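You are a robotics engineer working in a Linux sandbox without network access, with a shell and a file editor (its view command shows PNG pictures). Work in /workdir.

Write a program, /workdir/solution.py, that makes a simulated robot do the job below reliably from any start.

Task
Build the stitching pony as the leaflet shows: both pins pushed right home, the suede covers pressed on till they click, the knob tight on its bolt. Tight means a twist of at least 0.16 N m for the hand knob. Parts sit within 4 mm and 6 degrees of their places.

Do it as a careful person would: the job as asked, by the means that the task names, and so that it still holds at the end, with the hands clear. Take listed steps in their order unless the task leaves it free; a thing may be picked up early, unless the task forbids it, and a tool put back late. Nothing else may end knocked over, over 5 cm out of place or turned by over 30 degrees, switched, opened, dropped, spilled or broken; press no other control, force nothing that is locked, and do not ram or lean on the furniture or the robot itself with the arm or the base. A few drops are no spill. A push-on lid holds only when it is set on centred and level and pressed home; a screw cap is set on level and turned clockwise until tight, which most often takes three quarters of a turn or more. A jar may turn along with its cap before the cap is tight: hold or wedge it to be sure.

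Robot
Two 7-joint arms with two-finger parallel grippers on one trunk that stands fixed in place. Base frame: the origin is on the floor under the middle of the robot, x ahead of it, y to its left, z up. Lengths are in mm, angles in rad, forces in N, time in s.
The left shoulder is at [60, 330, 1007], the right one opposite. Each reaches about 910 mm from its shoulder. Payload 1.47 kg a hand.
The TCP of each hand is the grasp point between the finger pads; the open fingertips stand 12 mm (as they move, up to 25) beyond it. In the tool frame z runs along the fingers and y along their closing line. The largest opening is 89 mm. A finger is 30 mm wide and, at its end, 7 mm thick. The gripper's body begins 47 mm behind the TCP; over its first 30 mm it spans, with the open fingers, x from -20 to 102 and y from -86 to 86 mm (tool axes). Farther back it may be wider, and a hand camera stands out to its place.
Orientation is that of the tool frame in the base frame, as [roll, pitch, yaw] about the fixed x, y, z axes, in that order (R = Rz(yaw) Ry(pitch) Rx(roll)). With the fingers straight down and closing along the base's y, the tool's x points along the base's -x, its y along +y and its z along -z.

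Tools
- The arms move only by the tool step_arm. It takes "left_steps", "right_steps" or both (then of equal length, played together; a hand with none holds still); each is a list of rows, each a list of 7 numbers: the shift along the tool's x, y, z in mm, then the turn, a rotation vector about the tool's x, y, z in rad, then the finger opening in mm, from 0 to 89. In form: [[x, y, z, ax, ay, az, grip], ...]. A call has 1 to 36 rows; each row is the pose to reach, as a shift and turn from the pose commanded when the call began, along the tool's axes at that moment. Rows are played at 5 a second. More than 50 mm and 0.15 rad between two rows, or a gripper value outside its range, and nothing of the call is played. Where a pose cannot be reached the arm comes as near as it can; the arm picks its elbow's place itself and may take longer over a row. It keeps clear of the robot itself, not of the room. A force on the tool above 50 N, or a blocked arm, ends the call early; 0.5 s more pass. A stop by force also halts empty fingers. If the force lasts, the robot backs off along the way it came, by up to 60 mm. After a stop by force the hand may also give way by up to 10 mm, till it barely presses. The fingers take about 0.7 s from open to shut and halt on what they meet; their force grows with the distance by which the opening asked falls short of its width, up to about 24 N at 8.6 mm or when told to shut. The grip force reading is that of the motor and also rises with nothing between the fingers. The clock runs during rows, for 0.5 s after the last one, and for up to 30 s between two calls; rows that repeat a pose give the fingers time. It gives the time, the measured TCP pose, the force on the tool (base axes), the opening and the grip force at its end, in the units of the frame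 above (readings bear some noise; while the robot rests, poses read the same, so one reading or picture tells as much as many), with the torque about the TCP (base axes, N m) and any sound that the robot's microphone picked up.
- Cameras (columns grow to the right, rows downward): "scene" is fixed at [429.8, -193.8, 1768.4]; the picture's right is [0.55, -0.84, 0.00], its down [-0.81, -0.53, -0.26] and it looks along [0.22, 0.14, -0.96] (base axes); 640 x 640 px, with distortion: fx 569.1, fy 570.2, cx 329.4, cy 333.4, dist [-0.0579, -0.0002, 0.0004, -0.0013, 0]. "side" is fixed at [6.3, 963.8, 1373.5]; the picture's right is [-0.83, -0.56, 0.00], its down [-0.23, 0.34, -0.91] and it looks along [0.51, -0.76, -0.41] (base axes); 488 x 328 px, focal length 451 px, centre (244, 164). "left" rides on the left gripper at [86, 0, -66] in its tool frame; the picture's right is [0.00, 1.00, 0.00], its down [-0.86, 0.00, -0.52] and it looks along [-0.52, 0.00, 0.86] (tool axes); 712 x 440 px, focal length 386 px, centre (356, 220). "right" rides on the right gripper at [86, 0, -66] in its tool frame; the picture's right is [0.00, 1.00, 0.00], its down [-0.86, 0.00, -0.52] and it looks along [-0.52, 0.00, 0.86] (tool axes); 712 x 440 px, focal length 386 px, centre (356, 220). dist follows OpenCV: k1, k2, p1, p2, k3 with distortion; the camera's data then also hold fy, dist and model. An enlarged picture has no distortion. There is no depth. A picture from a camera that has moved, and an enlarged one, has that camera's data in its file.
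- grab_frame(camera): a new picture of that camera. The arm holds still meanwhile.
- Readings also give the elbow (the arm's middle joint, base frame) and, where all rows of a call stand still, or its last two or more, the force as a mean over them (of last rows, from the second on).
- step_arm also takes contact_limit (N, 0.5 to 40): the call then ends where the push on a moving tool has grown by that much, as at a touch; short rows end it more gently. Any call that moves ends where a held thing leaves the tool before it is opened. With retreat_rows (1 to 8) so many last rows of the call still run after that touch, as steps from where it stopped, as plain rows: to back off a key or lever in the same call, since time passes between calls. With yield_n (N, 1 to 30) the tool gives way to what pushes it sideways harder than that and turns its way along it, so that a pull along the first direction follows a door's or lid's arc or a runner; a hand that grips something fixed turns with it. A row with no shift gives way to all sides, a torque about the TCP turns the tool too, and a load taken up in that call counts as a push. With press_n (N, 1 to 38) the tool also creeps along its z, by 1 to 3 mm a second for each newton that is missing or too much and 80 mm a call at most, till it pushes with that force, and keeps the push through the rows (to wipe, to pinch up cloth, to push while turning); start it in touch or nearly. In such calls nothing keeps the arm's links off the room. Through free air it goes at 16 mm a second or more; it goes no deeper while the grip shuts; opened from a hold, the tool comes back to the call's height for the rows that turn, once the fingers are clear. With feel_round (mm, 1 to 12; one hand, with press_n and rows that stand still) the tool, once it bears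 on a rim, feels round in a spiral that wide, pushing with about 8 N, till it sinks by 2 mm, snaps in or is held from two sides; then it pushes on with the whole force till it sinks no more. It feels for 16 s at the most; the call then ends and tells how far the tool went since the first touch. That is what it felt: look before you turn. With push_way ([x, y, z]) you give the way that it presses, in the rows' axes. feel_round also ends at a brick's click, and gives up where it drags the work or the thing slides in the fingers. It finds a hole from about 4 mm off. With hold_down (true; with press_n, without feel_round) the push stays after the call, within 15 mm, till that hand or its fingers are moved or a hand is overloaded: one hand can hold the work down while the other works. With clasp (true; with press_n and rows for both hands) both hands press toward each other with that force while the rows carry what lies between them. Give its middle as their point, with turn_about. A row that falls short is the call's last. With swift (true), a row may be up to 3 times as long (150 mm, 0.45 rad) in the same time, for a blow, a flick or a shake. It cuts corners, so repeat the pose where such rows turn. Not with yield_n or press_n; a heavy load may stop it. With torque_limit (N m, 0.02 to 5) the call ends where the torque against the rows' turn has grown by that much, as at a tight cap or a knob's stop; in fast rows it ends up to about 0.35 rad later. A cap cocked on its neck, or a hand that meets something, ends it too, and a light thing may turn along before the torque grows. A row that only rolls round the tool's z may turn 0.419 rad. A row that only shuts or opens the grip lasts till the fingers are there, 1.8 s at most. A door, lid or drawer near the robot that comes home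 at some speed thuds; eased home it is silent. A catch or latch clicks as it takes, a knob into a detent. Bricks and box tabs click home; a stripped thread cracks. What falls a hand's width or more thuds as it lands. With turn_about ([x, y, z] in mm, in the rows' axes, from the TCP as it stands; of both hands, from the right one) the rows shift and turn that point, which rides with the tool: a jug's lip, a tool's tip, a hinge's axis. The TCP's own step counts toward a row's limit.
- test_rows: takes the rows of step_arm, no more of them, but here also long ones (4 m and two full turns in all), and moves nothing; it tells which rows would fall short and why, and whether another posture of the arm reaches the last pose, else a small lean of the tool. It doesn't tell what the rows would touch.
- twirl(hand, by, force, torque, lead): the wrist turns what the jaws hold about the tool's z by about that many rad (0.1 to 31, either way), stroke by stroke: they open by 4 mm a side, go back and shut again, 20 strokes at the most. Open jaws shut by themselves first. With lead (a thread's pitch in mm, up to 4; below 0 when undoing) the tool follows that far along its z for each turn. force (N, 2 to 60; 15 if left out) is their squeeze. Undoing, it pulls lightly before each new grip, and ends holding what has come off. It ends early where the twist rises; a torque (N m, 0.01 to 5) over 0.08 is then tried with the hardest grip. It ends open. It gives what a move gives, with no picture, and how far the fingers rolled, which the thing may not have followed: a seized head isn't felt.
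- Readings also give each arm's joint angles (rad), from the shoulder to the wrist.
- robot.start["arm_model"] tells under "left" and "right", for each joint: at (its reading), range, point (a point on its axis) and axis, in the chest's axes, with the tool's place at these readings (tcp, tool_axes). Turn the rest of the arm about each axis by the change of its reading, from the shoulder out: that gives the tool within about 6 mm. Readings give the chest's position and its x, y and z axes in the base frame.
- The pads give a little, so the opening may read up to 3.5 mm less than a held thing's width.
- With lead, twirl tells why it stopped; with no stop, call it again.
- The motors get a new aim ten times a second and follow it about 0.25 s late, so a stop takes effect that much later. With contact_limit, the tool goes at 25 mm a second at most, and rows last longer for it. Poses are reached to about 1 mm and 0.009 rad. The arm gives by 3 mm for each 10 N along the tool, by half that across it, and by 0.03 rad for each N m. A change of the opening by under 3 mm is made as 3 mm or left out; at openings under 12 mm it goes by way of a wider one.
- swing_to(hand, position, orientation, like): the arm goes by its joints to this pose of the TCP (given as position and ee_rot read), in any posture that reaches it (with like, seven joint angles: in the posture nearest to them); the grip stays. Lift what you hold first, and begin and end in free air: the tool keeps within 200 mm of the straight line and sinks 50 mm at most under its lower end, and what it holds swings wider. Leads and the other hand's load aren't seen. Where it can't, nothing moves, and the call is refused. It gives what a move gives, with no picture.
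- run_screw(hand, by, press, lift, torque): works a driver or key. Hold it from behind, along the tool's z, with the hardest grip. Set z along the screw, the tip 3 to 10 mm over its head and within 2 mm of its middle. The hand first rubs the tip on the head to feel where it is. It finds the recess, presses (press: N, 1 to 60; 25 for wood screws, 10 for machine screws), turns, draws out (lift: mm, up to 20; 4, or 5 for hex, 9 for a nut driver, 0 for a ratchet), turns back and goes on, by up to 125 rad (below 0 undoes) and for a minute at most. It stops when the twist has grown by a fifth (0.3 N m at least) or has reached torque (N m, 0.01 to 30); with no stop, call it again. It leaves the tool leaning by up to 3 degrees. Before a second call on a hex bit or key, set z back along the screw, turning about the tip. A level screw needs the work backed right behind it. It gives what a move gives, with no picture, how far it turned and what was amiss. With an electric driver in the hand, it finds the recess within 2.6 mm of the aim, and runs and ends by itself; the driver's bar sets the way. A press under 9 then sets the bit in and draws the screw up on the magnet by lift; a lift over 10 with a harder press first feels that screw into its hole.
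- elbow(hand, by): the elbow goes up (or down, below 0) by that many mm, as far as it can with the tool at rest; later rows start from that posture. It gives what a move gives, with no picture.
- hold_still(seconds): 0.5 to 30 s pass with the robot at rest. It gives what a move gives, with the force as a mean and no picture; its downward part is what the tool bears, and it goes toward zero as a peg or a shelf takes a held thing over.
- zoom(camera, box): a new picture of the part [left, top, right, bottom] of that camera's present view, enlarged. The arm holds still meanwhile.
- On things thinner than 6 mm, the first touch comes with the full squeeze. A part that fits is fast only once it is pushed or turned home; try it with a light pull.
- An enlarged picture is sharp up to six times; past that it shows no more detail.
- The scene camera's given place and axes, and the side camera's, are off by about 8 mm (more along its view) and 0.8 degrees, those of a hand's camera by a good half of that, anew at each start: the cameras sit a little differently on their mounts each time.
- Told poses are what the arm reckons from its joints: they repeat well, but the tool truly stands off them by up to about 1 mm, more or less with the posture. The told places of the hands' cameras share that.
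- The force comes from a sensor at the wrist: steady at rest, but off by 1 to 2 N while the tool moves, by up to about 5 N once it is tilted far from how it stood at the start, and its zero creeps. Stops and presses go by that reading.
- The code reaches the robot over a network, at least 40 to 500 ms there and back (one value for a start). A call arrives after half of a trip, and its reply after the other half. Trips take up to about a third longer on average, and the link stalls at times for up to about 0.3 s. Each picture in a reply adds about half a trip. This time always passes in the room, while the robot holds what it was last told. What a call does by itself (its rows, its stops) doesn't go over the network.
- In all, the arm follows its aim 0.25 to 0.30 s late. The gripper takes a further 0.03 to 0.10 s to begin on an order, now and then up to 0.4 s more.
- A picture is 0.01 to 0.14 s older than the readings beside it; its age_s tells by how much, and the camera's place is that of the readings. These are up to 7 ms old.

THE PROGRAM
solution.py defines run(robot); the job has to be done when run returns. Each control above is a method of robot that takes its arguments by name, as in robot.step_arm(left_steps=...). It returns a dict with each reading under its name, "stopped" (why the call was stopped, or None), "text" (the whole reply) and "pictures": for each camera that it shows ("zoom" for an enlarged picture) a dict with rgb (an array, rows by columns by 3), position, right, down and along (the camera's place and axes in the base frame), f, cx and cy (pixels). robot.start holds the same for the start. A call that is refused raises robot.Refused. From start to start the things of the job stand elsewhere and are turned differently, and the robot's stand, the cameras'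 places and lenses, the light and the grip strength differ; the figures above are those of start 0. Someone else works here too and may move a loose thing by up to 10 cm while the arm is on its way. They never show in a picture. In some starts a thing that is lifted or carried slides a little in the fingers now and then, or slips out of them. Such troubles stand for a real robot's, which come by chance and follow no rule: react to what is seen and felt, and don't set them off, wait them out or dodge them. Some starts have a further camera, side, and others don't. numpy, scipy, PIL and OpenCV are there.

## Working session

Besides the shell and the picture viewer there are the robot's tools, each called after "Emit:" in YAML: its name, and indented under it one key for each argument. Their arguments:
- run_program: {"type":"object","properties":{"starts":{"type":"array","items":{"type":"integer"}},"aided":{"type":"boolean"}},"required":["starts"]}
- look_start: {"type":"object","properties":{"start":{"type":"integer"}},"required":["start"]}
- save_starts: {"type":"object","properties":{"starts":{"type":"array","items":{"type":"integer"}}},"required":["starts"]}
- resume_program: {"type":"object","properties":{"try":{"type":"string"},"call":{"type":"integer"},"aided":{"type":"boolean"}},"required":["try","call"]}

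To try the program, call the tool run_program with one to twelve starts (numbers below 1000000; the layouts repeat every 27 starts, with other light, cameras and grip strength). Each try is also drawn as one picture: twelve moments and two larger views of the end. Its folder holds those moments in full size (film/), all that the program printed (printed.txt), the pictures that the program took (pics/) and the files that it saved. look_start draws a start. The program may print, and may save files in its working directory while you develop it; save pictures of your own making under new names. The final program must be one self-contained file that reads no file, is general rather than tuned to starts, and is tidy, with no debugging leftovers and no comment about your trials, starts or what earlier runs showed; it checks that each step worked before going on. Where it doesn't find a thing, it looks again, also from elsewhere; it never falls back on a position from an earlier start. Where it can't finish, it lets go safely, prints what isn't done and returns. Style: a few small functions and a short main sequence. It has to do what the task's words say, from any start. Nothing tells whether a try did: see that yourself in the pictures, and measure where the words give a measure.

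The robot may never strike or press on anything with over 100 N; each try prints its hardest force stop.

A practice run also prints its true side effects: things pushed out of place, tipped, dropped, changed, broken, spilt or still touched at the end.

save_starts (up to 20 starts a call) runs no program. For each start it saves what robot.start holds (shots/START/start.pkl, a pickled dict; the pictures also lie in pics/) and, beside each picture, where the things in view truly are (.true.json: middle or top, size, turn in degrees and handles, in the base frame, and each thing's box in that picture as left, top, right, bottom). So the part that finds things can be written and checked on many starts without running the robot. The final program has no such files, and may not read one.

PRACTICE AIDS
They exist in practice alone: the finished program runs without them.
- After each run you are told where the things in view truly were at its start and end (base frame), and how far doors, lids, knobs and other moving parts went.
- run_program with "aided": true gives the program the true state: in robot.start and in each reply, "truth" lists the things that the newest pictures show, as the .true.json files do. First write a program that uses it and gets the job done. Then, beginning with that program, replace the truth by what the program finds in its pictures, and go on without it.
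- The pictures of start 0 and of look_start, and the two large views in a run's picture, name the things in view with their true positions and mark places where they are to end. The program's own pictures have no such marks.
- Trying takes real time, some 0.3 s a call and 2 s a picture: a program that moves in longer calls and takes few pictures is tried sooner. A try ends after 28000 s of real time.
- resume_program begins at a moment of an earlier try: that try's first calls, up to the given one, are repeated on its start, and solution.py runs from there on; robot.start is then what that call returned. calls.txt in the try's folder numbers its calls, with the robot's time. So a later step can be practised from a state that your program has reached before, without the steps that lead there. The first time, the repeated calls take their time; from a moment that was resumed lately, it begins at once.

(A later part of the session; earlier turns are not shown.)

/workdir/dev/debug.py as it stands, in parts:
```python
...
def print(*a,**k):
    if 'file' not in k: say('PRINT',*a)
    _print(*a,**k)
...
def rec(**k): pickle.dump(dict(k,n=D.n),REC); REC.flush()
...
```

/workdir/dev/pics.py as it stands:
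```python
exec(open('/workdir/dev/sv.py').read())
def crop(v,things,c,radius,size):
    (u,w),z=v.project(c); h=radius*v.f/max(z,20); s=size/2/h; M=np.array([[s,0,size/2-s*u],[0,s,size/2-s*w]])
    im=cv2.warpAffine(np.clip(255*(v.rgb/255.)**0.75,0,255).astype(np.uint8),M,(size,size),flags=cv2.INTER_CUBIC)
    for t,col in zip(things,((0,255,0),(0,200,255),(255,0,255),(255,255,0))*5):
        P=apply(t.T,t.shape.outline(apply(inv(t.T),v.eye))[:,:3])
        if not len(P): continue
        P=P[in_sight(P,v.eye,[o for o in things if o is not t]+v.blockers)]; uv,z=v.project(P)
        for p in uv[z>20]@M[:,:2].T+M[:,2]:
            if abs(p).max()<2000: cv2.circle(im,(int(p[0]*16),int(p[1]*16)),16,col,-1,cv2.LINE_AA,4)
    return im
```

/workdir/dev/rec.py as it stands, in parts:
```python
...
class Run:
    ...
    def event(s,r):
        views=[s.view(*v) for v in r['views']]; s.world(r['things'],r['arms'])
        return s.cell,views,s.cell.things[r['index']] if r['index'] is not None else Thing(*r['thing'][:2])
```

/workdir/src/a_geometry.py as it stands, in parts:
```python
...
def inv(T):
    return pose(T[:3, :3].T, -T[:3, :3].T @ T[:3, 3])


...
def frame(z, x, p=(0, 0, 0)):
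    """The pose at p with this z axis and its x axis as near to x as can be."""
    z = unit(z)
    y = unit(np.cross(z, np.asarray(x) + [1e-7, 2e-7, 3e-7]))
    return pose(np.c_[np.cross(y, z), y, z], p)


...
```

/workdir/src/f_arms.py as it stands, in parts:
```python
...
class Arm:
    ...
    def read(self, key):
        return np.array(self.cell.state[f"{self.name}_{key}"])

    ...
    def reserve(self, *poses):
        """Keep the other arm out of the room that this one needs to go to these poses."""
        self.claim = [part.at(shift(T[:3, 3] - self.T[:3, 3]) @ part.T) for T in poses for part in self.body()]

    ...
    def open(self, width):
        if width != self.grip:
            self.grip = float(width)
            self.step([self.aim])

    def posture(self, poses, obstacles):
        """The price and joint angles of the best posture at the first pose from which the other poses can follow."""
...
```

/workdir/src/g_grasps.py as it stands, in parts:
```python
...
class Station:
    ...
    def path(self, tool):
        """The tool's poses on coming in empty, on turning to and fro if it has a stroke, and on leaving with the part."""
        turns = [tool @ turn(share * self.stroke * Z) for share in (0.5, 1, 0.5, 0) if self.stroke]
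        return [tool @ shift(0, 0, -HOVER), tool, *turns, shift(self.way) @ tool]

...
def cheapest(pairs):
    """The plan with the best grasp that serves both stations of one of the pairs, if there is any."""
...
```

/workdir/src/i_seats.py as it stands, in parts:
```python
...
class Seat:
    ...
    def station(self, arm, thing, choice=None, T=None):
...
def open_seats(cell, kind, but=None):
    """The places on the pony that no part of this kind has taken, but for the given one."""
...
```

```bash
cd /workdir && export OMP_NUM_THREADS=1 OPENBLAS_NUM_THREADS=1 && grep -n "grip knob" runs/052_start*/log.txt runs/04[0-4]*/log.txt | cut -c1-150 | awk '{print $1,$6,$7,$8,$9,$(NF-2),$(NF-1),$NF}' | tail -50; cat > /tmp/a.py <<'E'
exec(open('/workdir/dev/rec.py').read())
np.set_printoptions(precision=2,suppress=True,linewidth=200)
R=Run('052_start52')
r=[r for r in R.recs if r['what']=='recheck' and r['n']==906][0]
cell,views,knob=R.event(r); arm=cell.right
cell.left.reserve(cell.left.T)
seat,=open_seats(cell,'knob')
spin=inv(seat.T)@knob.T
knob.T = seat.T @ frame(Z, spin[:3, 0], spin[2, 3] * Z)
st=seat.station(arm,knob,T=knob.T)
plan=cheapest([(st,st)])
print(plan.price,plan.start)
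idx=np.argwhere(st.checked)
for i in idx:
    i=tuple(i); path=st.path(st.tools[i]); p,j=arm.posture(path,st.obstacles)
    print(i,round(st.prices[i],1),'tight',round(st.tightness[i],1),'post',round(p,1),j,'x',st.tools[i][:3,0],'at',st.tools[i][:3,3])
E
python3 /tmp/a.py
```

```text
runs/042_start54/log.txt:377:[706 right price 8.7 w 0. 0. 34.1]
runs/042_start54/log.txt:407:[760 right price 15.7 w [-0. -0. 27.1]
runs/042_start82/log.txt:271:[534 right price 12.5 w [-0. 0. 34.1]
runs/042_start82/log.txt:301:[582 right price 22.0 w [-0. 0. 27.1]
runs/043_start328/log.txt:332:[616 right price 12.3 w [-0. -0. 34.1]
runs/043_start328/log.txt:363:[667 right price 21.3 w [-0. 0. 27.1]
runs/043_start357/log.txt:289:[532 right price 8.9 w [-0. 0. 34.1]
runs/043_start357/log.txt:306:[593 right price 9.1 w [-0. 0. 34.1]
runs/043_start357/log.txt:337:[649 right price 15.1 w 0. 0. 27.1]
runs/043_start357/log.txt:354:[696 right price 15.1 w [-0. -0. 27.1]
runs/043_start393/log.txt:269:[510 right price 10.5 w 0. -0. 34.1]
runs/043_start393/log.txt:300:[561 right price 17.0 w 0. -0. 27.1]
runs/043_start421/log.txt:285:[538 right price 10.9 w 0. -0. 34.1]
runs/043_start421/log.txt:315:[589 right price 18.4 w [-0. 0. 27.1]
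runs/043_start449/log.txt:389:[676 right price 8.4 w 0. 0. 34.1]
runs/043_start449/log.txt:446:[765 right price 15.0 w 0. 0. 27.1]
runs/043_start461/log.txt:357:[623 right price 8.7 w 0. 0. 34.1]
runs/043_start461/log.txt:387:[678 right price 14.1 w 0. -0. 27.1]
runs/043_start491/log.txt:276:[517 right price 7.7 w [-0. 0. 34.1]
runs/043_start491/log.txt:322:[591 right price 13.3 w 0. -0. 27.1]
runs/043_start491/log.txt:339:[639 right price 13.3 w 0. -0. 27.1]
runs/043_start491/log.txt:356:[688 right price 12.8 w [-0. 0. 27.1]
runs/043_start491/log.txt:369:[716 right price 12.8 w [-0. 0. 27.1]
runs/043_start522/log.txt:296:[556 right price 8.0 w 0. 0. 34.1]
runs/043_start522/log.txt:327:[610 right price 13.3 w [-0. 0. 27.1]
runs/043_start551/log.txt:267:[501 right price 8.3 w 0. -0. 34.1]
runs/043_start551/log.txt:298:[554 right price 13.4 w 0. 0. 27.1]
runs/043_start580/log.txt:355:[638 right price 12.0 w 0. -0. 34.1]
runs/043_start580/log.txt:386:[690 right price 21.3 w 0. -0. 34.1]
runs/043_start580/log.txt:400:[718 right price 21.1 w 0. -0. 27.1]
runs/044_start594/log.txt:319:[574 right price 9.0 w 0. 0. 34.1]
runs/044_start594/log.txt:349:[627 right price 15.5 w [-0. 0. 27.1]
runs/044_start622/log.txt:262:[509 right price 12.0 w 0. 0. 34.1]
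runs/044_start622/log.txt:292:[558 right price 21.7 w 0. -0. 27.1]
runs/044_start651/log.txt:308:[563 right price 13.6 w [-0. 0. 34.1]
runs/044_start651/log.txt:338:[616 right price 22.5 w 0. 0. 27.1]
runs/044_start683/log.txt:273:[517 right price 9.5 w 0. 0. 34.1]
runs/044_start683/log.txt:304:[571 right price 16.5 w [-0. -0. 27.1]
runs/044_start712/log.txt:293:[577 right price 11.1 w [-0. 0. 34.1]
runs/044_start712/log.txt:324:[628 right price 20.6 w 0. 0. 27.1]
runs/044_start741/log.txt:286:[546 right price 8.6 w [-0. 0. 34.1]
runs/044_start741/log.txt:317:[601 right price 14.2 w 0. 0. 27.1]
runs/044_start770/log.txt:343:[688 right price 8.7 w [-0. 0. 34.1]
runs/044_start770/log.txt:374:[744 right price 15.1 w 0. 0. 27.1]
runs/044_start801/log.txt:265:[510 right price 8.0 w 0. -0. 34.1]
runs/044_start801/log.txt:296:[565 right price 14.1 w 0. 0. 27.1]
runs/044_start829/log.txt:270:[517 right price 13.2 w [-0. 0. 27.1]
runs/044_start829/log.txt:301:[567 right price 25.3 w [-0. 0. 27.1]
runs/044_start841/log.txt:289:[542 right price 11.8 w [-0. 0. 27.1]
runs/044_start841/log.txt:320:[596 right price 20.1 w 0. -0. 27.1]
19.475993253812156 [[  -0.49    0.87    0.01  611.36]
 [  -0.     -0.01    1.   -172.95]
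 [   0.87    0.49    0.01  866.21]
 [   0.      0.      0.      1.  ]]
(np.int64(0), np.int64(482)) 10.1 tight 0.3 post 8.6 [-1.06  1.27  1.02  1.67  0.55  1.19 -2.17] x [ 0.01 -0.01  1.  ] at [ 611.23 -187.45  866.06]
(np.int64(0), np.int64(487)) 10.1 tight 0.3 post 8.6 [-1.06  1.27  1.03  1.68  0.55  1.19 -2.17] x [ 0.01 -0.01  1.  ] at [ 611.25 -185.15  866.08]
(np.int64(0), np.int64(492)) 9.9 tight 0.3 post 8.4 [-1.05  1.28  1.03  1.68  0.55  1.17 -2.17] x [ 0.01 -0.01  1.  ] at [ 611.3  -179.95  866.13]
(np.int64(0), np.int64(497)) 9.6 tight 0.3 post 8.1 [-1.05  1.28  1.04  1.69  0.55  1.15 -2.17] x [ 0.01 -0.01  1.  ] at [ 611.36 -172.95  866.21]
(np.int64(0), np.int64(502)) inf tight 0.5 post 8.7 [-1.05  1.27  1.02  1.67  0.56  1.19  0.97] x [-0.01  0.01 -1.  ] at [ 611.23 -187.45  866.06]
(np.int64(0), np.int64(507)) inf tight 0.5 post 8.5 [-1.05  1.27  1.02  1.67  0.56  1.19  0.97] x [-0.01  0.01 -1.  ] at [ 611.25 -185.15  866.08]
(np.int64(0), np.int64(512)) 12.6 tight 0.5 post 8.5 [-1.05  1.27  1.03  1.68  0.56  1.17  0.97] x [-0.01  0.01 -1.  ] at [ 611.3  -179.95  866.13]
(np.int64(0), np.int64(517)) 12.3 tight 0.5 post 8.2 [-1.04  1.27  1.04  1.69  0.56  1.16  0.97] x [-0.01  0.01 -1.  ] at [ 611.36 -172.95  866.21]
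(np.int64(0), np.int64(1442)) 101.7 tight 0.3 post 100.2 [ 0.23  1.08 -0.76  1.6   1.82  2.22  2.21] x [-1.    0.01  0.01] at [ 611.23 -187.45  866.06]
(np.int64(0), np.int64(1447)) 99.0 tight 0.3 post 97.5 [ 0.23  1.08 -0.76  1.6   1.82  2.22  2.21] x [-1.    0.01  0.01] at [ 611.25 -185.15  866.08]
(np.int64(0), np.int64(1452)) 98.9 tight 0.3 post 97.4 [ 0.24  1.07 -0.76  1.61  1.82  2.21  2.21] x [-1.    0.01  0.01] at [ 611.3  -179.95  866.13]
(np.int64(0), np.int64(1457)) 95.9 tight 0.3 post 94.4 [ 0.26  1.07 -0.76  1.62  1.83  2.2   2.21] x [-1.    0.01  0.01] at [ 611.36 -172.95  866.21]
(np.int64(0), np.int64(1462)) inf tight 0.3 post 8.5 [-1.05  1.27  1.02  1.67  0.56  1.19 -0.6 ] x [ 1.   -0.01 -0.01] at [ 611.23 -187.45  866.06]
(np.int64(0), np.int64(1467)) inf tight 0.3 post 8.4 [-1.05  1.27  1.02  1.68  0.55  1.19 -0.6 ] x [ 1.   -0.01 -0.01] at [ 611.25 -185.15  866.08]
(np.int64(0), np.int64(1472)) inf tight 0.3 post 8.3 [-1.05  1.27  1.03  1.68  0.55  1.17 -0.6 ] x [ 1.   -0.01 -0.01] at [ 611.3  -179.95  866.13]
(np.int64(0), np.int64(1477)) inf tight 0.3 post 8.0 [-1.05  1.28  1.04  1.69  0.55  1.15 -0.6 ] x [ 1.   -0.01 -0.01] at [ 611.36 -172.95  866.21]
(np.int64(0), np.int64(2402)) 9.9 tight 0.3 post 8.4 [-1.05  1.27  1.03  1.68  0.55  1.18 -2.17] x [ 0.01 -0.01  1.  ] at [ 611.28 -181.45  866.12]
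(np.int64(0), np.int64(2407)) 9.9 tight 0.3 post 8.4 [-1.05  1.28  1.03  1.68  0.55  1.17 -2.17] x [ 0.01 -0.01  1.  ] at [ 611.3  -179.15  866.14]
(np.int64(0), np.int64(2412)) 9.6 tight 0.3 post 8.1 [-1.05  1.28  1.04  1.69  0.55  1.16 -2.17] x [ 0.01 -0.01  1.  ] at [ 611.35 -173.95  866.2 ]
(np.int64(0), np.int64(2417)) 9.4 tight 0.5 post 7.8 [-1.04  1.28  1.05  1.7   0.55  1.14 -2.17] x [ 0.01 -0.01  1.  ] at [ 611.41 -166.95  866.27]
(np.int64(0), np.int64(2422)) inf tight 0.5 post 8.5 [-1.05  1.27  1.02  1.68  0.56  1.18  0.97] x [-0.01  0.01 -1.  ] at [ 611.28 -181.45  866.12]
(np.int64(0), np.int64(2427)) 12.6 tight 0.5 post 8.5 [-1.05  1.27  1.03  1.68  0.56  1.17  0.97] x [-0.01  0.01 -1.  ] at [ 611.3  -179.15  866.14]
(np.int64(0), np.int64(2432)) 12.3 tight 0.5 post 8.2 [-1.05  1.27  1.03  1.69  0.56  1.16  0.97] x [-0.01  0.01 -1.  ] at [ 611.35 -173.95  866.2 ]
(np.int64(0), np.int64(2437)) 12.0 tight 0.5 post 7.8 [-1.04  1.28  1.04  1.7   0.56  1.14  0.97] x [-0.01  0.01 -1.  ] at [ 611.41 -166.95  866.27]
(np.int64(0), np.int64(3362)) 98.9 tight 0.3 post 97.4 [ 0.24  1.07 -0.76  1.61  1.82  2.21  2.21] x [-1.    0.01  0.01] at [ 611.28 -181.45  866.12]
(np.int64(0), np.int64(3367)) 98.9 tight 0.3 post 97.4 [ 0.25  1.07 -0.76  1.61  1.82  2.21  2.21] x [-1.    0.01  0.01] at [ 611.3  -179.15  866.14]
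(np.int64(0), np.int64(3372)) 95.9 tight 0.3 post 94.4 [ 0.26  1.07 -0.76  1.62  1.83  2.2   2.21] x [-1.    0.01  0.01] at [ 611.35 -173.95  866.2 ]
(np.int64(0), np.int64(3377)) 93.2 tight 0.5 post 91.6 [ 0.27  1.06 -0.75  1.63  1.83  2.19  2.21] x [-1.    0.01  0.01] at [ 611.41 -166.95  866.27]
(np.int64(0), np.int64(3382)) inf tight 0.3 post 8.3 [-1.05  1.27  1.03  1.68  0.55  1.18 -0.6 ] x [ 1.   -0.01 -0.01] at [ 611.28 -181.45  866.12]
(np.int64(0), np.int64(3387)) inf tight 0.3 post 8.3 [-1.05  1.27  1.03  1.68  0.55  1.17 -0.6 ] x [ 1.   -0.01 -0.01] at [ 611.3  -179.15  866.14]
(np.int64(0), np.int64(3392)) inf tight 0.3 post 8.0 [-1.05  1.28  1.04  1.69  0.55  1.16 -0.6 ] x [ 1.   -0.01 -0.01] at [ 611.35 -173.95  866.2 ]
(np.int64(0), np.int64(3397)) inf tight 0.5 post 7.7 [-1.04  1.28  1.04  1.7   0.55  1.14 -0.6 ] x [ 1.   -0.01 -0.01] at [ 611.41 -166.95  866.27]
(np.int64(1), np.int64(482)) 100.7 tight 0.3 post 99.2 [ 0.17  1.03 -0.67  1.6   1.74  2.16  2.72] x [-0.86  0.    0.51] at [ 611.23 -187.45  866.06]
(np.int64(1), np.int64(487)) 100.7 tight 0.3 post 99.2 [ 0.17  1.03 -0.67  1.6   1.75  2.15  2.72] x [-0.86  0.    0.51] at [ 611.25 -185.15  866.08]
(np.int64(1), np.int64(492)) 99.1 tight 0.3 post 97.6 [ 0.19  1.03 -0.67  1.61  1.75  2.15  2.72] x [-0.86  0.    0.51] at [ 611.3  -179.95  866.13]
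(np.int64(1), np.int64(497)) 96.1 tight 0.3 post 94.6 [ 0.2   1.02 -0.67  1.62  1.76  2.14  2.72] x [-0.86  0.    0.51] at [ 611.36 -172.95  866.21]
(np.int64(1), np.int64(502)) inf tight 0.3 post 8.3 [-1.04  1.25  1.    1.67  0.58  1.2  -0.09] x [ 0.86 -0.   -0.51] at [ 611.23 -187.45  866.06]
(np.int64(1), np.int64(507)) inf tight 0.3 post 8.2 [-1.04  1.25  1.01  1.67  0.58  1.2  -0.09] x [ 0.86 -0.   -0.51] at [ 611.25 -185.15  866.08]
(np.int64(1), np.int64(512)) inf tight 0.3 post 8.1 [-1.07  1.3   1.06  1.69  0.52  1.16 -0.05] x [ 0.86 -0.   -0.51] at [ 611.3  -179.95  866.13]
(np.int64(1), np.int64(517)) inf tight 0.3 post 7.8 [-1.06  1.3   1.07  1.7   0.52  1.14 -0.05] x [ 0.86 -0.   -0.51] at [ 611.36 -172.95  866.21]
(np.int64(1), np.int64(1442)) 105.2 tight 0.5 post 101.8 [-1.04  1.25  1.    1.67  0.58  1.2   1.48] x [-0.5   0.01 -0.86] at [ 611.23 -187.45  866.06]
(np.int64(1), np.int64(1447)) 102.3 tight 0.5 post 98.9 [-1.01  1.21  0.95  1.67  0.64  1.23  1.44] x [-0.5   0.01 -0.86] at [ 611.25 -185.15  866.08]
(np.int64(1), np.int64(1452)) 101.3 tight 0.4 post 98.9 [-1.01  1.21  0.96  1.67  0.64  1.21  1.44] x [-0.5   0.01 -0.86] at [ 611.3  -179.95  866.13]
(np.int64(1), np.int64(1457)) 99.4 tight 0.5 post 96.0 [-1.    1.21  0.97  1.69  0.64  1.2   1.44] x [-0.5   0.01 -0.86] at [ 611.36 -172.95  866.21]
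(np.int64(1), np.int64(1462)) 10.2 tight 0.3 post 8.4 [-1.05  1.26  1.01  1.67  0.57  1.2  -1.66] x [ 0.5  -0.01  0.86] at [ 611.23 -187.45  866.06]
(np.int64(1), np.int64(1467)) 10.2 tight 0.3 post 8.4 [-1.04  1.26  1.01  1.67  0.57  1.19 -1.66] x [ 0.5  -0.01  0.86] at [ 611.25 -185.15  866.08]
(np.int64(1), np.int64(1472)) 10.1 tight 0.3 post 8.3 [-1.04  1.26  1.02  1.68  0.57  1.18 -1.66] x [ 0.5  -0.01  0.86] at [ 611.3  -179.95  866.13]
(np.int64(1), np.int64(1477)) 9.7 tight 0.3 post 7.8 [-1.07  1.31  1.07  1.7   0.51  1.14 -1.62] x [ 0.5  -0.01  0.86] at [ 611.36 -172.95  866.21]
(np.int64(1), np.int64(2402)) 99.1 tight 0.3 post 97.6 [ 0.18  1.03 -0.67  1.61  1.75  2.15  2.72] x [-0.86  0.    0.51] at [ 611.28 -181.45  866.12]
(np.int64(1), np.int64(2407)) 99.1 tight 0.3 post 97.6 [ 0.19  1.03 -0.67  1.61  1.75  2.15  2.72] x [-0.86  0.    0.51] at [ 611.3  -179.15  866.14]
(np.int64(1), np.int64(2412)) 96.1 tight 0.3 post 94.7 [ 0.2   1.02 -0.67  1.62  1.76  2.14  2.72] x [-0.86  0.    0.51] at [ 611.35 -173.95  866.2 ]
(np.int64(1), np.int64(2417)) 93.6 tight 0.5 post 91.9 [-0.25  0.88 -0.04  1.63  1.38  1.76  2.72] x [-0.86  0.    0.51] at [ 611.41 -166.95  866.27]
(np.int64(1), np.int64(2422)) inf tight 0.3 post 8.2 [-1.04  1.26  1.01  1.68  0.58  1.19 -0.09] x [ 0.86 -0.   -0.51] at [ 611.28 -181.45  866.12]
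(np.int64(1), np.int64(2427)) inf tight 0.3 post 8.1 [-1.07  1.3   1.06  1.69  0.52  1.16 -0.05] x [ 0.86 -0.   -0.51] at [ 611.3  -179.15  866.14]
(np.int64(1), np.int64(2432)) inf tight 0.3 post 7.8 [-1.06  1.3   1.06  1.7   0.52  1.14 -0.05] x [ 0.86 -0.   -0.51] at [ 611.35 -173.95  866.2 ]
(np.int64(1), np.int64(2437)) inf tight 0.5 post 7.8 [-1.06  1.31  1.07  1.71  0.51  1.12 -0.05] x [ 0.86 -0.   -0.51] at [ 611.41 -166.95  866.27]
(np.int64(1), np.int64(3362)) 101.5 tight 0.5 post 98.9 [-1.01  1.21  0.96  1.67  0.64  1.22  1.44] x [-0.5   0.01 -0.86] at [ 611.28 -181.45  866.12]
(np.int64(1), np.int64(3367)) 101.2 tight 0.4 post 98.8 [-1.01  1.21  0.96  1.68  0.64  1.21  1.44] x [-0.5   0.01 -0.86] at [ 611.3  -179.15  866.14]
(np.int64(1), np.int64(3372)) 99.1 tight 0.4 post 96.0 [-1.    1.21  0.97  1.68  0.64  1.2   1.44] x [-0.5   0.01 -0.86] at [ 611.35 -173.95  866.2 ]
(np.int64(1), np.int64(3377)) 96.8 tight 0.5 post 93.2 [-1.    1.22  0.98  1.69  0.64  1.18  1.44] x [-0.5   0.01 -0.86] at [ 611.41 -166.95  866.27]
(np.int64(1), np.int64(3382)) 10.1 tight 0.3 post 8.3 [-1.04  1.26  1.01  1.68  0.57  1.19 -1.66] x [ 0.5  -0.01  0.86] at [ 611.28 -181.45  866.12]
(np.int64(1), np.int64(3387)) 9.9 tight 0.3 post 8.1 [-1.04  1.26  1.02  1.68  0.57  1.18 -1.66] x [ 0.5  -0.01  0.86] at [ 611.3  -179.15  866.14]
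(np.int64(1), np.int64(3392)) 9.7 tight 0.3 post 7.8 [-1.07  1.31  1.07  1.7   0.51  1.14 -1.62] x [ 0.5  -0.01  0.86] at [ 611.35 -173.95  866.2 ]
(np.int64(1), np.int64(3397)) 9.9 tight 0.5 post 7.7 [-1.06  1.31  1.07  1.71  0.51  1.12 -1.62] x [ 0.5  -0.01  0.86] at [ 611.41 -166.95  866.27]
(np.int64(2), np.int64(482)) 101.9 tight 0.3 post 100.4 [-1.    1.19  0.93  1.66  0.67  1.25  1.95] x [-0.87  0.01 -0.49] at [ 611.23 -187.45  866.06]
(np.int64(2), np.int64(487)) 101.9 tight 0.3 post 100.4 [-0.99  1.19  0.93  1.66  0.67  1.24  1.95] x [-0.87  0.01 -0.49] at [ 611.25 -185.15  866.08]
(np.int64(2), np.int64(492)) 100.5 tight 0.3 post 99.0 [-0.99  1.19  0.94  1.67  0.67  1.23  1.95] x [-0.87  0.01 -0.49] at [ 611.3  -179.95  866.13]
(np.int64(2), np.int64(497)) 97.7 tight 0.3 post 96.2 [-0.99  1.2   0.95  1.68  0.67  1.21  1.95] x [-0.87  0.01 -0.49] at [ 611.36 -172.95  866.21]
(np.int64(2), np.int64(502)) inf tight 0.3 post 8.3 [-1.06  1.28  1.04  1.67  0.53  1.18 -1.11] x [ 0.87 -0.01  0.49] at [ 611.23 -187.45  866.06]
(np.int64(2), np.int64(507)) inf tight 0.3 post 8.6 [-1.06  1.29  1.04  1.68  0.53  1.18 -1.11] x [ 0.87 -0.01  0.49] at [ 611.25 -185.15  866.08]
(np.int64(2), np.int64(512)) inf tight 0.3 post 8.3 [-1.06  1.29  1.05  1.69  0.53  1.16 -1.11] x [ 0.87 -0.01  0.49] at [ 611.3  -179.95  866.13]
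(np.int64(2), np.int64(517)) inf tight 0.3 post 8.1 [-1.06  1.29  1.05  1.7   0.53  1.15 -1.11] x [ 0.87 -0.01  0.49] at [ 611.36 -172.95  866.21]
(np.int64(2), np.int64(1442)) inf tight 0.3 post 8.6 [-1.06  1.28  1.03  1.67  0.54  1.19  0.46] x [ 0.49  0.   -0.87] at [ 611.23 -187.45  866.06]
(np.int64(2), np.int64(1447)) inf tight 0.3 post 8.6 [-1.06  1.28  1.04  1.68  0.54  1.18  0.46] x [ 0.49  0.   -0.87] at [ 611.25 -185.15  866.08]
(np.int64(2), np.int64(1452)) inf tight 0.3 post 8.3 [-1.06  1.29  1.04  1.68  0.54  1.17  0.46] x [ 0.49  0.   -0.87] at [ 611.3  -179.95  866.13]
(np.int64(2), np.int64(1457)) inf tight 0.3 post 8.1 [-1.05  1.29  1.05  1.7   0.54  1.15  0.46] x [ 0.49  0.   -0.87] at [ 611.36 -172.95  866.21]
(np.int64(2), np.int64(1462)) 10.4 tight 0.3 post 8.9 [-1.07  1.29  1.04  1.67  0.53  1.18 -2.68] x [-0.49 -0.    0.87] at [ 611.23 -187.45  866.06]
(np.int64(2), np.int64(1467)) 10.4 tight 0.3 post 8.9 [-1.07  1.29  1.04  1.68  0.53  1.18 -2.68] x [-0.49 -0.    0.87] at [ 611.25 -185.15  866.08]
< truncated lines 133-146 >
...-166.95  866.27]
(np.int64(2), np.int64(3382)) 10.2 tight 0.3 post 8.7 [-1.06  1.29  1.05  1.68  0.53  1.17 -2.68] x [-0.49 -0.    0.87] at [ 611.28 -181.45  866.12]
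(np.int64(2), np.int64(3387)) 10.1 tight 0.3 post 8.6 [-1.06  1.29  1.05  1.69  0.53  1.16 -2.68] x [-0.49 -0.    0.87] at [ 611.3  -179.15  866.14]
(np.int64(2), np.int64(3392)) 9.8 tight 0.3 post 8.3 [-1.06  1.29  1.05  1.69  0.53  1.15 -2.68] x [-0.49 -0.    0.87] at [ 611.35 -173.95  866.2 ]
(np.int64(2), np.int64(3397)) 9.8 tight 0.5 post 8.2 [-1.05  1.3   1.06  1.7   0.53  1.13 -2.68] x [-0.49 -0.    0.87] at [ 611.41 -166.95  866.27]
(np.int64(3), np.int64(482)) inf tight 0.5 post 8.7 [-1.05  1.27  1.02  1.67  0.56  1.19  0.97] x [-0.01  0.01 -1.  ] at [ 611.23 -187.45  866.06]
(np.int64(3), np.int64(487)) inf tight 0.5 post 8.5 [-1.05  1.27  1.02  1.67  0.56  1.19  0.97] x [-0.01  0.01 -1.  ] at [ 611.25 -185.15  866.08]
(np.int64(3), np.int64(492)) 12.6 tight 0.5 post 8.5 [-1.05  1.27  1.03  1.68  0.56  1.17  0.97] x [-0.01  0.01 -1.  ] at [ 611.3  -179.95  866.13]
(np.int64(3), np.int64(497)) 12.3 tight 0.5 post 8.2 [-1.04  1.27  1.04  1.69  0.56  1.16  0.97] x [-0.01  0.01 -1.  ] at [ 611.36 -172.95  866.21]
(np.int64(3), np.int64(502)) 10.1 tight 0.3 post 8.6 [-1.06  1.27  1.02  1.67  0.55  1.19 -2.17] x [ 0.01 -0.01  1.  ] at [ 611.23 -187.45  866.06]
(np.int64(3), np.int64(507)) 10.1 tight 0.3 post 8.6 [-1.06  1.27  1.03  1.68  0.55  1.19 -2.17] x [ 0.01 -0.01  1.  ] at [ 611.25 -185.15  866.08]
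(np.int64(3), np.int64(512)) 9.9 tight 0.3 post 8.4 [-1.05  1.28  1.03  1.68  0.55  1.17 -2.17] x [ 0.01 -0.01  1.  ] at [ 611.3  -179.95  866.13]
(np.int64(3), np.int64(517)) 9.6 tight 0.3 post 8.1 [-1.05  1.28  1.04  1.69  0.55  1.15 -2.17] x [ 0.01 -0.01  1.  ] at [ 611.36 -172.95  866.21]
(np.int64(3), np.int64(1442)) inf tight 0.3 post 8.5 [-1.05  1.27  1.02  1.67  0.56  1.19 -0.6 ] x [ 1.   -0.01 -0.01] at [ 611.23 -187.45  866.06]
(np.int64(3), np.int64(1447)) inf tight 0.3 post 8.4 [-1.05  1.27  1.02  1.68  0.55  1.19 -0.6 ] x [ 1.   -0.01 -0.01] at [ 611.25 -185.15  866.08]
(np.int64(3), np.int64(1452)) inf tight 0.3 post 8.3 [-1.05  1.27  1.03  1.68  0.55  1.17 -0.6 ] x [ 1.   -0.01 -0.01] at [ 611.3  -179.95  866.13]
(np.int64(3), np.int64(1457)) inf tight 0.3 post 8.0 [-1.05  1.28  1.04  1.69  0.55  1.15 -0.6 ] x [ 1.   -0.01 -0.01] at [ 611.36 -172.95  866.21]
(np.int64(3), np.int64(1462)) 101.7 tight 0.3 post 100.2 [ 0.23  1.08 -0.76  1.6   1.82  2.22  2.21] x [-1.    0.01  0.01] at [ 611.23 -187.45  866.06]
(np.int64(3), np.int64(1467)) 99.0 tight 0.3 post 97.5 [ 0.23  1.08 -0.76  1.6   1.82  2.22  2.21] x [-1.    0.01  0.01] at [ 611.25 -185.15  866.08]
(np.int64(3), np.int64(1472)) 98.9 tight 0.3 post 97.4 [ 0.24  1.07 -0.76  1.61  1.82  2.21  2.21] x [-1.    0.01  0.01] at [ 611.3  -179.95  866.13]
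(np.int64(3), np.int64(1477)) 95.9 tight 0.3 post 94.4 [ 0.26  1.07 -0.76  1.62  1.83  2.2   2.21] x [-1.    0.01  0.01] at [ 611.36 -172.95  866.21]
(np.int64(3), np.int64(2402)) inf tight 0.5 post 8.5 [-1.05  1.27  1.02  1.68  0.56  1.18  0.97] x [-0.01  0.01 -1.  ] at [ 611.28 -181.45  866.12]
(np.int64(3), np.int64(2407)) 12.6 tight 0.5 post 8.5 [-1.05  1.27  1.03  1.68  0.56  1.17  0.97] x [-0.01  0.01 -1.  ] at [ 611.3  -179.15  866.14]
(np.int64(3), np.int64(2412)) 12.3 tight 0.5 post 8.2 [-1.05  1.27  1.03  1.69  0.56  1.16  0.97] x [-0.01  0.01 -1.  ] at [ 611.35 -173.95  866.2 ]
(np.int64(3), np.int64(2417)) 12.0 tight 0.5 post 7.8 [-1.04  1.28  1.04  1.7   0.56  1.14  0.97] x [-0.01  0.01 -1.  ] at [ 611.41 -166.95  866.27]
(np.int64(3), np.int64(2422)) 9.9 tight 0.3 post 8.4 [-1.05  1.27  1.03  1.68  0.55  1.18 -2.17] x [ 0.01 -0.01  1.  ] at [ 611.28 -181.45  866.12]
(np.int64(3), np.int64(2427)) 9.9 tight 0.3 post 8.4 [-1.05  1.28  1.03  1.68  0.55  1.17 -2.17] x [ 0.01 -0.01  1.  ] at [ 611.3  -179.15  866.14]
(np.int64(3), np.int64(2432)) 9.6 tight 0.3 post 8.1 [-1.05  1.28  1.04  1.69  0.55  1.16 -2.17] x [ 0.01 -0.01  1.  ] at [ 611.35 -173.95  866.2 ]
(np.int64(3), np.int64(2437)) 9.4 tight 0.5 post 7.8 [-1.04  1.28  1.05  1.7   0.55  1.14 -2.17] x [ 0.01 -0.01  1.  ] at [ 611.41 -166.95  866.27]
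(np.int64(3), np.int64(3362)) inf tight 0.3 post 8.3 [-1.05  1.27  1.03  1.68  0.55  1.18 -0.6 ] x [ 1.   -0.01 -0.01] at [ 611.28 -181.45  866.12]
(np.int64(3), np.int64(3367)) inf tight 0.3 post 8.3 [-1.05  1.27  1.03  1.68  0.55  1.17 -0.6 ] x [ 1.   -0.01 -0.01] at [ 611.3  -179.15  866.14]
(np.int64(3), np.int64(3372)) inf tight 0.3 post 8.0 [-1.05  1.28  1.04  1.69  0.55  1.16 -0.6 ] x [ 1.   -0.01 -0.01] at [ 611.35 -173.95  866.2 ]
(np.int64(3), np.int64(3377)) inf tight 0.5 post 7.7 [-1.04  1.28  1.04  1.7   0.55  1.14 -0.6 ] x [ 1.   -0.01 -0.01] at [ 611.41 -166.95  866.27]
(np.int64(3), np.int64(3382)) 98.9 tight 0.3 post 97.4 [ 0.24  1.07 -0.76  1.61  1.82  2.21  2.21] x [-1.    0.01  0.01] at [ 611.28 -181.45  866.12]
(np.int64(3), np.int64(3387)) 98.9 tight 0.3 post 97.4 [ 0.25  1.07 -0.76  1.61  1.82  2.21  2.21] x [-1.    0.01  0.01] at [ 611.3  -179.15  866.14]
(np.int64(3), np.int64(3392)) 95.9 tight 0.3 post 94.4 [ 0.26  1.07 -0.76  1.62  1.83  2.2   2.21] x [-1.    0.01  0.01] at [ 611.35 -173.95  866.2 ]
(np.int64(3), np.int64(3397)) 93.2 tight 0.5 post 91.6 [ 0.27  1.06 -0.75  1.63  1.83  2.19  2.21] x [-1.    0.01  0.01] at [ 611.41 -166.95  866.27]
(np.int64(4), np.int64(482)) inf tight 0.3 post 8.3 [-1.04  1.25  1.    1.67  0.58  1.2  -0.09] x [ 0.86 -0.   -0.51] at [ 611.23 -187.45  866.06]
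(np.int64(4), np.int64(487)) inf tight 0.3 post 8.2 [-1.04  1.25  1.01  1.67  0.58  1.2  -0.09] x [ 0.86 -0.   -0.51] at [ 611.25 -185.15  866.08]
(np.int64(4), np.int64(492)) inf tight 0.3 post 8.1 [-1.07  1.3   1.06  1.69  0.52  1.16 -0.05] x [ 0.86 -0.   -0.51] at [ 611.3  -179.95  866.13]
(np.int64(4), np.int64(497)) inf tight 0.3 post 7.8 [-1.06  1.3   1.07  1.7   0.52  1.14 -0.05] x [ 0.86 -0.   -0.51] at [ 611.36 -172.95  866.21]
(np.int64(4), np.int64(502)) 100.7 tight 0.3 post 99.2 [ 0.17  1.03 -0.67  1.6   1.74  2.16  2.72] x [-0.86  0.    0.51] at [ 611.23 -187.45  866.06]
(np.int64(4), np.int64(507)) 100.7 tight 0.3 post 99.2 [ 0.17  1.03 -0.67  1.6   1.75  2.15  2.72] x [-0.86  0.    0.51] at [ 611.25 -185.15  866.08]
(np.int64(4), np.int64(512)) 99.1 tight 0.3 post 97.6 [ 0.19  1.03 -0.67  1.61  1.75  2.15  2.72] x [-0.86  0.    0.51] at [ 611.3  -179.95  866.13]
(np.int64(4), np.int64(517)) 96.1 tight 0.3 post 94.6 [ 0.2   1.02 -0.67  1.62  1.76  2.14  2.72] x [-0.86  0.    0.51] at [ 611.36 -172.95  866.21]
(np.int64(4), np.int64(1442)) 10.2 tight 0.3 post 8.4 [-1.05  1.26  1.01  1.67  0.57  1.2  -1.66] x [ 0.5  -0.01  0.86] at [ 611.23 -187.45  866.06]
(np.int64(4), np.int64(1447)) 10.2 tight 0.3 post 8.4 [-1.04  1.26  1.01  1.67  0.57  1.19 -1.66] x [ 0.5  -0.01  0.86] at [ 611.25 -185.15  866.08]
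(np.int64(4), np.int64(1452)) 10.1 tight 0.3 post 8.3 [-1.04  1.26  1.02  1.68  0.57  1.18 -1.66] x [ 0.5  -0.01  0.86] at [ 611.3  -179.95  866.13]
(np.int64(4), np.int64(1457)) 9.7 tight 0.3 post 7.8 [-1.07  1.31  1.07  1.7   0.51  1.14 -1.62] x [ 0.5  -0.01  0.86] at [ 611.36 -172.95  866.21]
(np.int64(4), np.int64(1462)) 105.2 tight 0.5 post 101.8 [-1.04  1.25  1.    1.67  0.58  1.2   1.48] x [-0.5   0.01 -0.86] at [ 611.23 -187.45  866.06]
(np.int64(4), np.int64(1467)) 102.3 tight 0.5 post 98.9 [-1.01  1.21  0.95  1.67  0.64  1.23  1.44] x [-0.5   0.01 -0.86] at [ 611.25 -185.15  866.08]
(np.int64(4), np.int64(1472)) 101.3 tight 0.4 post 98.9 [-1.01  1.21  0.96  1.67  0.64  1.21  1.44] x [-0.5   0.01 -0.86] at [ 611.3  -179.95  866.13]
(np.int64(4), np.int64(1477)) 99.4 tight 0.5 post 96.0 [-1.    1.21  0.97  1.69  0.64  1.2   1.44] x [-0.5   0.01 -0.86] at [ 611.36 -172.95  866.21]
(np.int64(4), np.int64(2402)) inf tight 0.3 post 8.2 [-1.04  1.26  1.01  1.68  0.58  1.19 -0.09] x [ 0.86 -0.   -0.51] at [ 611.28 -181.45  866.12]
(np.int64(4), np.int64(2407)) inf tight 0.3 post 8.1 [-1.07  1.3   1.06  1.69  0.52  1.16 -0.05] x [ 0.86 -0.   -0.51] at [ 611.3  -179.15  866.14]
(np.int64(4), np.int64(2412)) inf tight 0.3 post 7.8 [-1.06  1.3   1.06  1.7   0.52  1.14 -0.05] x [ 0.86 -0.   -0.51] at [ 611.35 -173.95  866.2 ]
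(np.int64(4), np.int64(2417)) inf tight 0.5 post 7.8 [-1.06  1.31  1.07  1.71  0.51  1.12 -0.05] x [ 0.86 -0.   -0.51] at [ 611.41 -166.95  866.27]
(np.int64(4), np.int64(2422)) 99.1 tight 0.3 post 97.6 [ 0.18  1.03 -0.67  1.61  1.75  2.15  2.72] x [-0.86  0.    0.51] at [ 611.28 -181.45  866.12]
(np.int64(4), np.int64(2427)) 99.1 tight 0.3 post 97.6 [ 0.19  1.03 -0.67  1.61  1.75  2.15  2.72] x [-0.86  0.    0.51] at [ 611.3  -179.15  866.14]
(np.int64(4), np.int64(2432)) 96.1 tight 0.3 post 94.7 [ 0.2   1.02 -0.67  1.62  1.76  2.14  2.72] x [-0.86  0.    0.51] at [ 611.35 -173.95  866.2 ]
(np.int64(4), np.int64(2437)) 93.6 tight 0.5 post 91.9 [-0.25  0.88 -0.04  1.63  1.38  1.76  2.72] x [-0.86  0.    0.51] at [ 611.41 -166.95  866.27]
(np.int64(4), np.int64(3362)) 10.1 tight 0.3 post 8.3 [-1.04  1.26  1.01  1.68  0.57  1.19 -1.66] x [ 0.5  -0.01  0.86] at [ 611.28 -181.45  866.12]
(np.int64(4), np.int64(3367)) 9.9 tight 0.3 post 8.1 [-1.04  1.26  1.02  1.68  0.57  1.18 -1.66] x [ 0.5  -0.01  0.86] at [ 611.3  -179.15  866.14]
(np.int64(4), np.int64(3372)) 9.7 tight 0.3 post 7.8 [-1.07  1.31  1.07  1.7   0.51  1.14 -1.62] x [ 0.5  -0.01  0.86] at [ 611.35 -173.95  866.2 ]
(np.int64(4), np.int64(3377)) 9.9 tight 0.5 post 7.7 [-1.06  1.31  1.07  1.71  0.51  1.12 -1.62] x [ 0.5  -0.01  0.86] at [ 611.41 -166.95  866.27]
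(np.int64(4), np.int64(3382)) 101.5 tight 0.5 post 98.9 [-1.01  1.21  0.96  1.67  0.64  1.22  1.44] x [-0.5   0.01 -0.86] at [ 611.28 -181.45  866.12]
(np.int64(4), np.int64(3387)) 101.2 tight 0.4 post 98.8 [-1.01  1.21  0.96  1.68  0.64  1.21  1.44] x [-0.5   0.01 -0.86] at [ 611.3  -179.15  866.14]
(np.int64(4), np.int64(3392)) 99.1 tight 0.4 post 96.0 [-1.    1.21  0.97  1.68  0.64  1.2   1.44] x [-0.5   0.01 -0.86] at [ 611.35 -173.95  866.2 ]
(np.int64(4), np.int64(3397)) 96.8 tight 0.5 post 93.2 [-1.    1.22  0.98  1.69  0.64  1.18  1.44] x [-0.5   0.01 -0.86] at [ 611.41 -166.95  866.27]
(np.int64(5), np.int64(482)) inf tight 0.3 post 8.3 [-1.06  1.28  1.04  1.67  0.53  1.18 -1.11] x [ 0.87 -0.01  0.49] at [ 611.23 -187.45  866.06]
(np.int64(5), np.int64(487)) inf tight 0.3 post 8.6 [-1.06  1.29  1.04  1.68  0.53  1.18 -1.11] x [ 0.87 -0.01  0.49] at [ 611.25 -185.15  866.08]
(np.int64(5), np.int64(492)) inf tight 0.3 post 8.3 [-1.06  1.29  1.05  1.69  0.53  1.16 -1.11] x [ 0.87 -0.01  0.49] at [ 611.3  -179.95  866.13]
(np.int64(5), np.int64(497)) inf tight 0.3 post 8.1 [-1.06  1.29  1.05  1.7   0.53  1.15 -1.11] x [ 0.87 -0.01  0.49] at [ 611.36 -172.95  866.21]
(np.int64(5), np.int64(502)) 101.9 tight 0.3 post 100.4 [-1.    1.19  0.93  1.66  0.67  1.25  1.95] x [-0.87  0.01 -0.49] at [ 611.23 -187.45  866.06]
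(np.int64(5), np.int64(507)) 101.9 tight 0.3 post 100.4 [-0.99  1.19  0.93  1.66  0.67  1.24  1.95] x [-0.87  0.01 -0.49] at [ 611.25 -185.15  866.08]
(np.int64(5), np.int64(512)) 100.5 tight 0.3 post 99.0 [-0.99  1.19  0.94  1.67  0.67  1.23  1.95] x [-0.87  0.01 -0.49] at [ 611.3  -179.95  866.13]
(np.int64(5), np.int64(517)) 97.7 tight 0.3 post 96.2 [-0.99  1.2   0.95  1.68  0.67  1.21  1.95] x [-0.87  0.01 -0.49] at [ 611.36 -172.95  866.21]
(np.int64(5), np.int64(1442)) 10.4 tight 0.3 post 8.9 [-1.07  1.29  1.04  1.67  0.53  1.18 -2.68] x [-0.49 -0.    0.87] at [ 611.23 -187.45  866.06]
(np.int64(5), np.int64(1447)) 10.4 tight 0.3 post 8.9 [-1.07  1.29  1.04  1.68  0.53  1.18 -2.68] x [-0.49 -0.    0.87] at [ 611.25 -185.15  866.08]
(np.int64(5), np.int64(1452)) 10.1 tight 0.3 post 8.6 [-1.06  1.29  1.05  1.69  0.53  1.16 -2.68] x [-0.49 -0.    0.87] at [ 611.3  -179.95  866.13]
(np.int64(5), np.int64(1457)) 9.8 tight 0.3 post 8.3 [-1.06  1.29  1.06  1.7   0.53  1.14 -2.68] x [-0.49 -0.    0.87] at [ 611.36 -172.95  866.21]
(np.int64(5), np.int64(1462)) inf tight 0.3 post 8.6 [-1.06  1.28  1.03  1.67  0.54  1.19  0.46] x [ 0.49  0.   -0.87] at [ 611.23 -187.45  866.06]
(np.int64(5), np.int64(1467)) inf tight 0.3 post 8.6 [-1.06  1.28  1.04  1.68  0.54  1.18  0.46] x [ 0.49  0.   -0.87] at [ 611.25 -185.15  866.08]
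(np.int64(5), np.int64(1472)) inf tight 0.3 post 8.3 [-1.06  1.29  1.04  1.68  0.54  1.17  0.46] x [ 0.49  0.   -0.87] at [ 611.3  -179.95  866.13]
(np.int64(5), np.int64(1477)) inf tight 0.3 post 8.1 [-1.05  1.29  1.05  1.7   0.54  1.15  0.46] x [ 0.49  0.   -0.87] at [ 611.36 -172.95  866.21]
(np.int64(5), np.int64(2402)) inf tight 0.3 post 8.5 [-1.06  1.29  1.04  1.68  0.53  1.17 -1.11] x [ 0.87 -0.01  0.49] at [ 611.28 -181.45  866.12]
(np.int64(5), np.int64(2407)) inf tight 0.3 post 8.2 [-1.06  1.29  1.05  1.69  0.53  1.16 -1.11] x [ 0.87 -0.01  0.49] at [ 611.3  -179.15  866.14]
(np.int64(5), np.int64(2412)) inf tight 0.3 post 8.1 [-1.06  1.29  1.05  1.69  0.53  1.15 -1.11] x [ 0.87 -0.01  0.49] at [ 611.35 -173.95  866.2 ]
(np.int64(5), np.int64(2417)) inf tight 0.5 post 8.0 [-1.05  1.3   1.06  1.7   0.53  1.13 -1.11] x [ 0.87 -0.01  0.49] at [ 611.41 -166.95  866.27]
(np.int64(5), np.int64(2422)) 100.5 tight 0.3 post 99.0 [-0.99  1.19  0.94  1.67  0.67  1.23  1.95] x [-0.87  0.01 -0.49] at [ 611.28 -181.45  866.12]
(np.int64(5), np.int64(2427)) 100.5 tight 0.3 post 99.0 [-0.99  1.19  0.94  1.67  0.67  1.22  1.95] x [-0.87  0.01 -0.49] at [ 611.3  -179.15  866.14]
(np.int64(5), np.int64(2432)) 97.7 tight 0.3 post 96.2 [-0.99  1.2   0.95  1.68  0.67  1.21  1.95] x [-0.87  0.01 -0.49] at [ 611.35 -173.95  866.2 ]
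(np.int64(5), np.int64(2437)) 94.0 tight 0.5 post 92.3 [-0.9   1.11  0.84  1.68  0.8   1.27  1.88] x [-0.87  0.01 -0.49] at [ 611.41 -166.95  866.27]
(np.int64(5), np.int64(3362)) 10.2 tight 0.3 post 8.7 [-1.06  1.29  1.05  1.68  0.53  1.17 -2.68] x [-0.49 -0.    0.87] at [ 611.28 -181.45  866.12]
(np.int64(5), np.int64(3367)) 10.1 tight 0.3 post 8.6 [-1.06  1.29  1.05  1.69  0.53  1.16 -2.68] x [-0.49 -0.    0.87] at [ 611.3  -179.15  866.14]
(np.int64(5), np.int64(3372)) 9.8 tight 0.3 post 8.3 [-1.06  1.29  1.05  1.69  0.53  1.15 -2.68] x [-0.49 -0.    0.87] at [ 611.35 -173.95  866.2 ]
(np.int64(5), np.int64(3377)) 9.8 tight 0.5 post 8.2 [-1.05  1.3   1.06  1.7   0.53  1.13 -2.68] x [-0.49 -0.    0.87] at [ 611.41 -166.95  866.27]
(np.int64(5), np.int64(3382)) inf tight 0.3 post 8.3 [-1.06  1.28  1.04  1.68  0.54  1.17  0.46] x [ 0.49  0.   -0.87] at [ 611.28 -181.45  866.12]
(np.int64(5), np.int64(3387)) inf tight 0.3 post 8.3 [-1.06  1.29  1.04  1.69  0.54  1.16  0.46] x [ 0.49  0.   -0.87] at [ 611.3  -179.15  866.14]
(np.int64(5), np.int64(3392)) inf tight 0.3 post 8.2 [-1.06  1.29  1.05  1.69  0.54  1.15  0.46] x [ 0.49  0.   -0.87] at [ 611.35 -173.95  866.2 ]
(np.int64(5), np.int64(3397)) inf tight 0.5 post 8.0 [-1.05  1.29  1.06  1.7   0.54  1.13  0.46] x [ 0.49  0.   -0.87] at [ 611.41 -166.95  866.27]
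```

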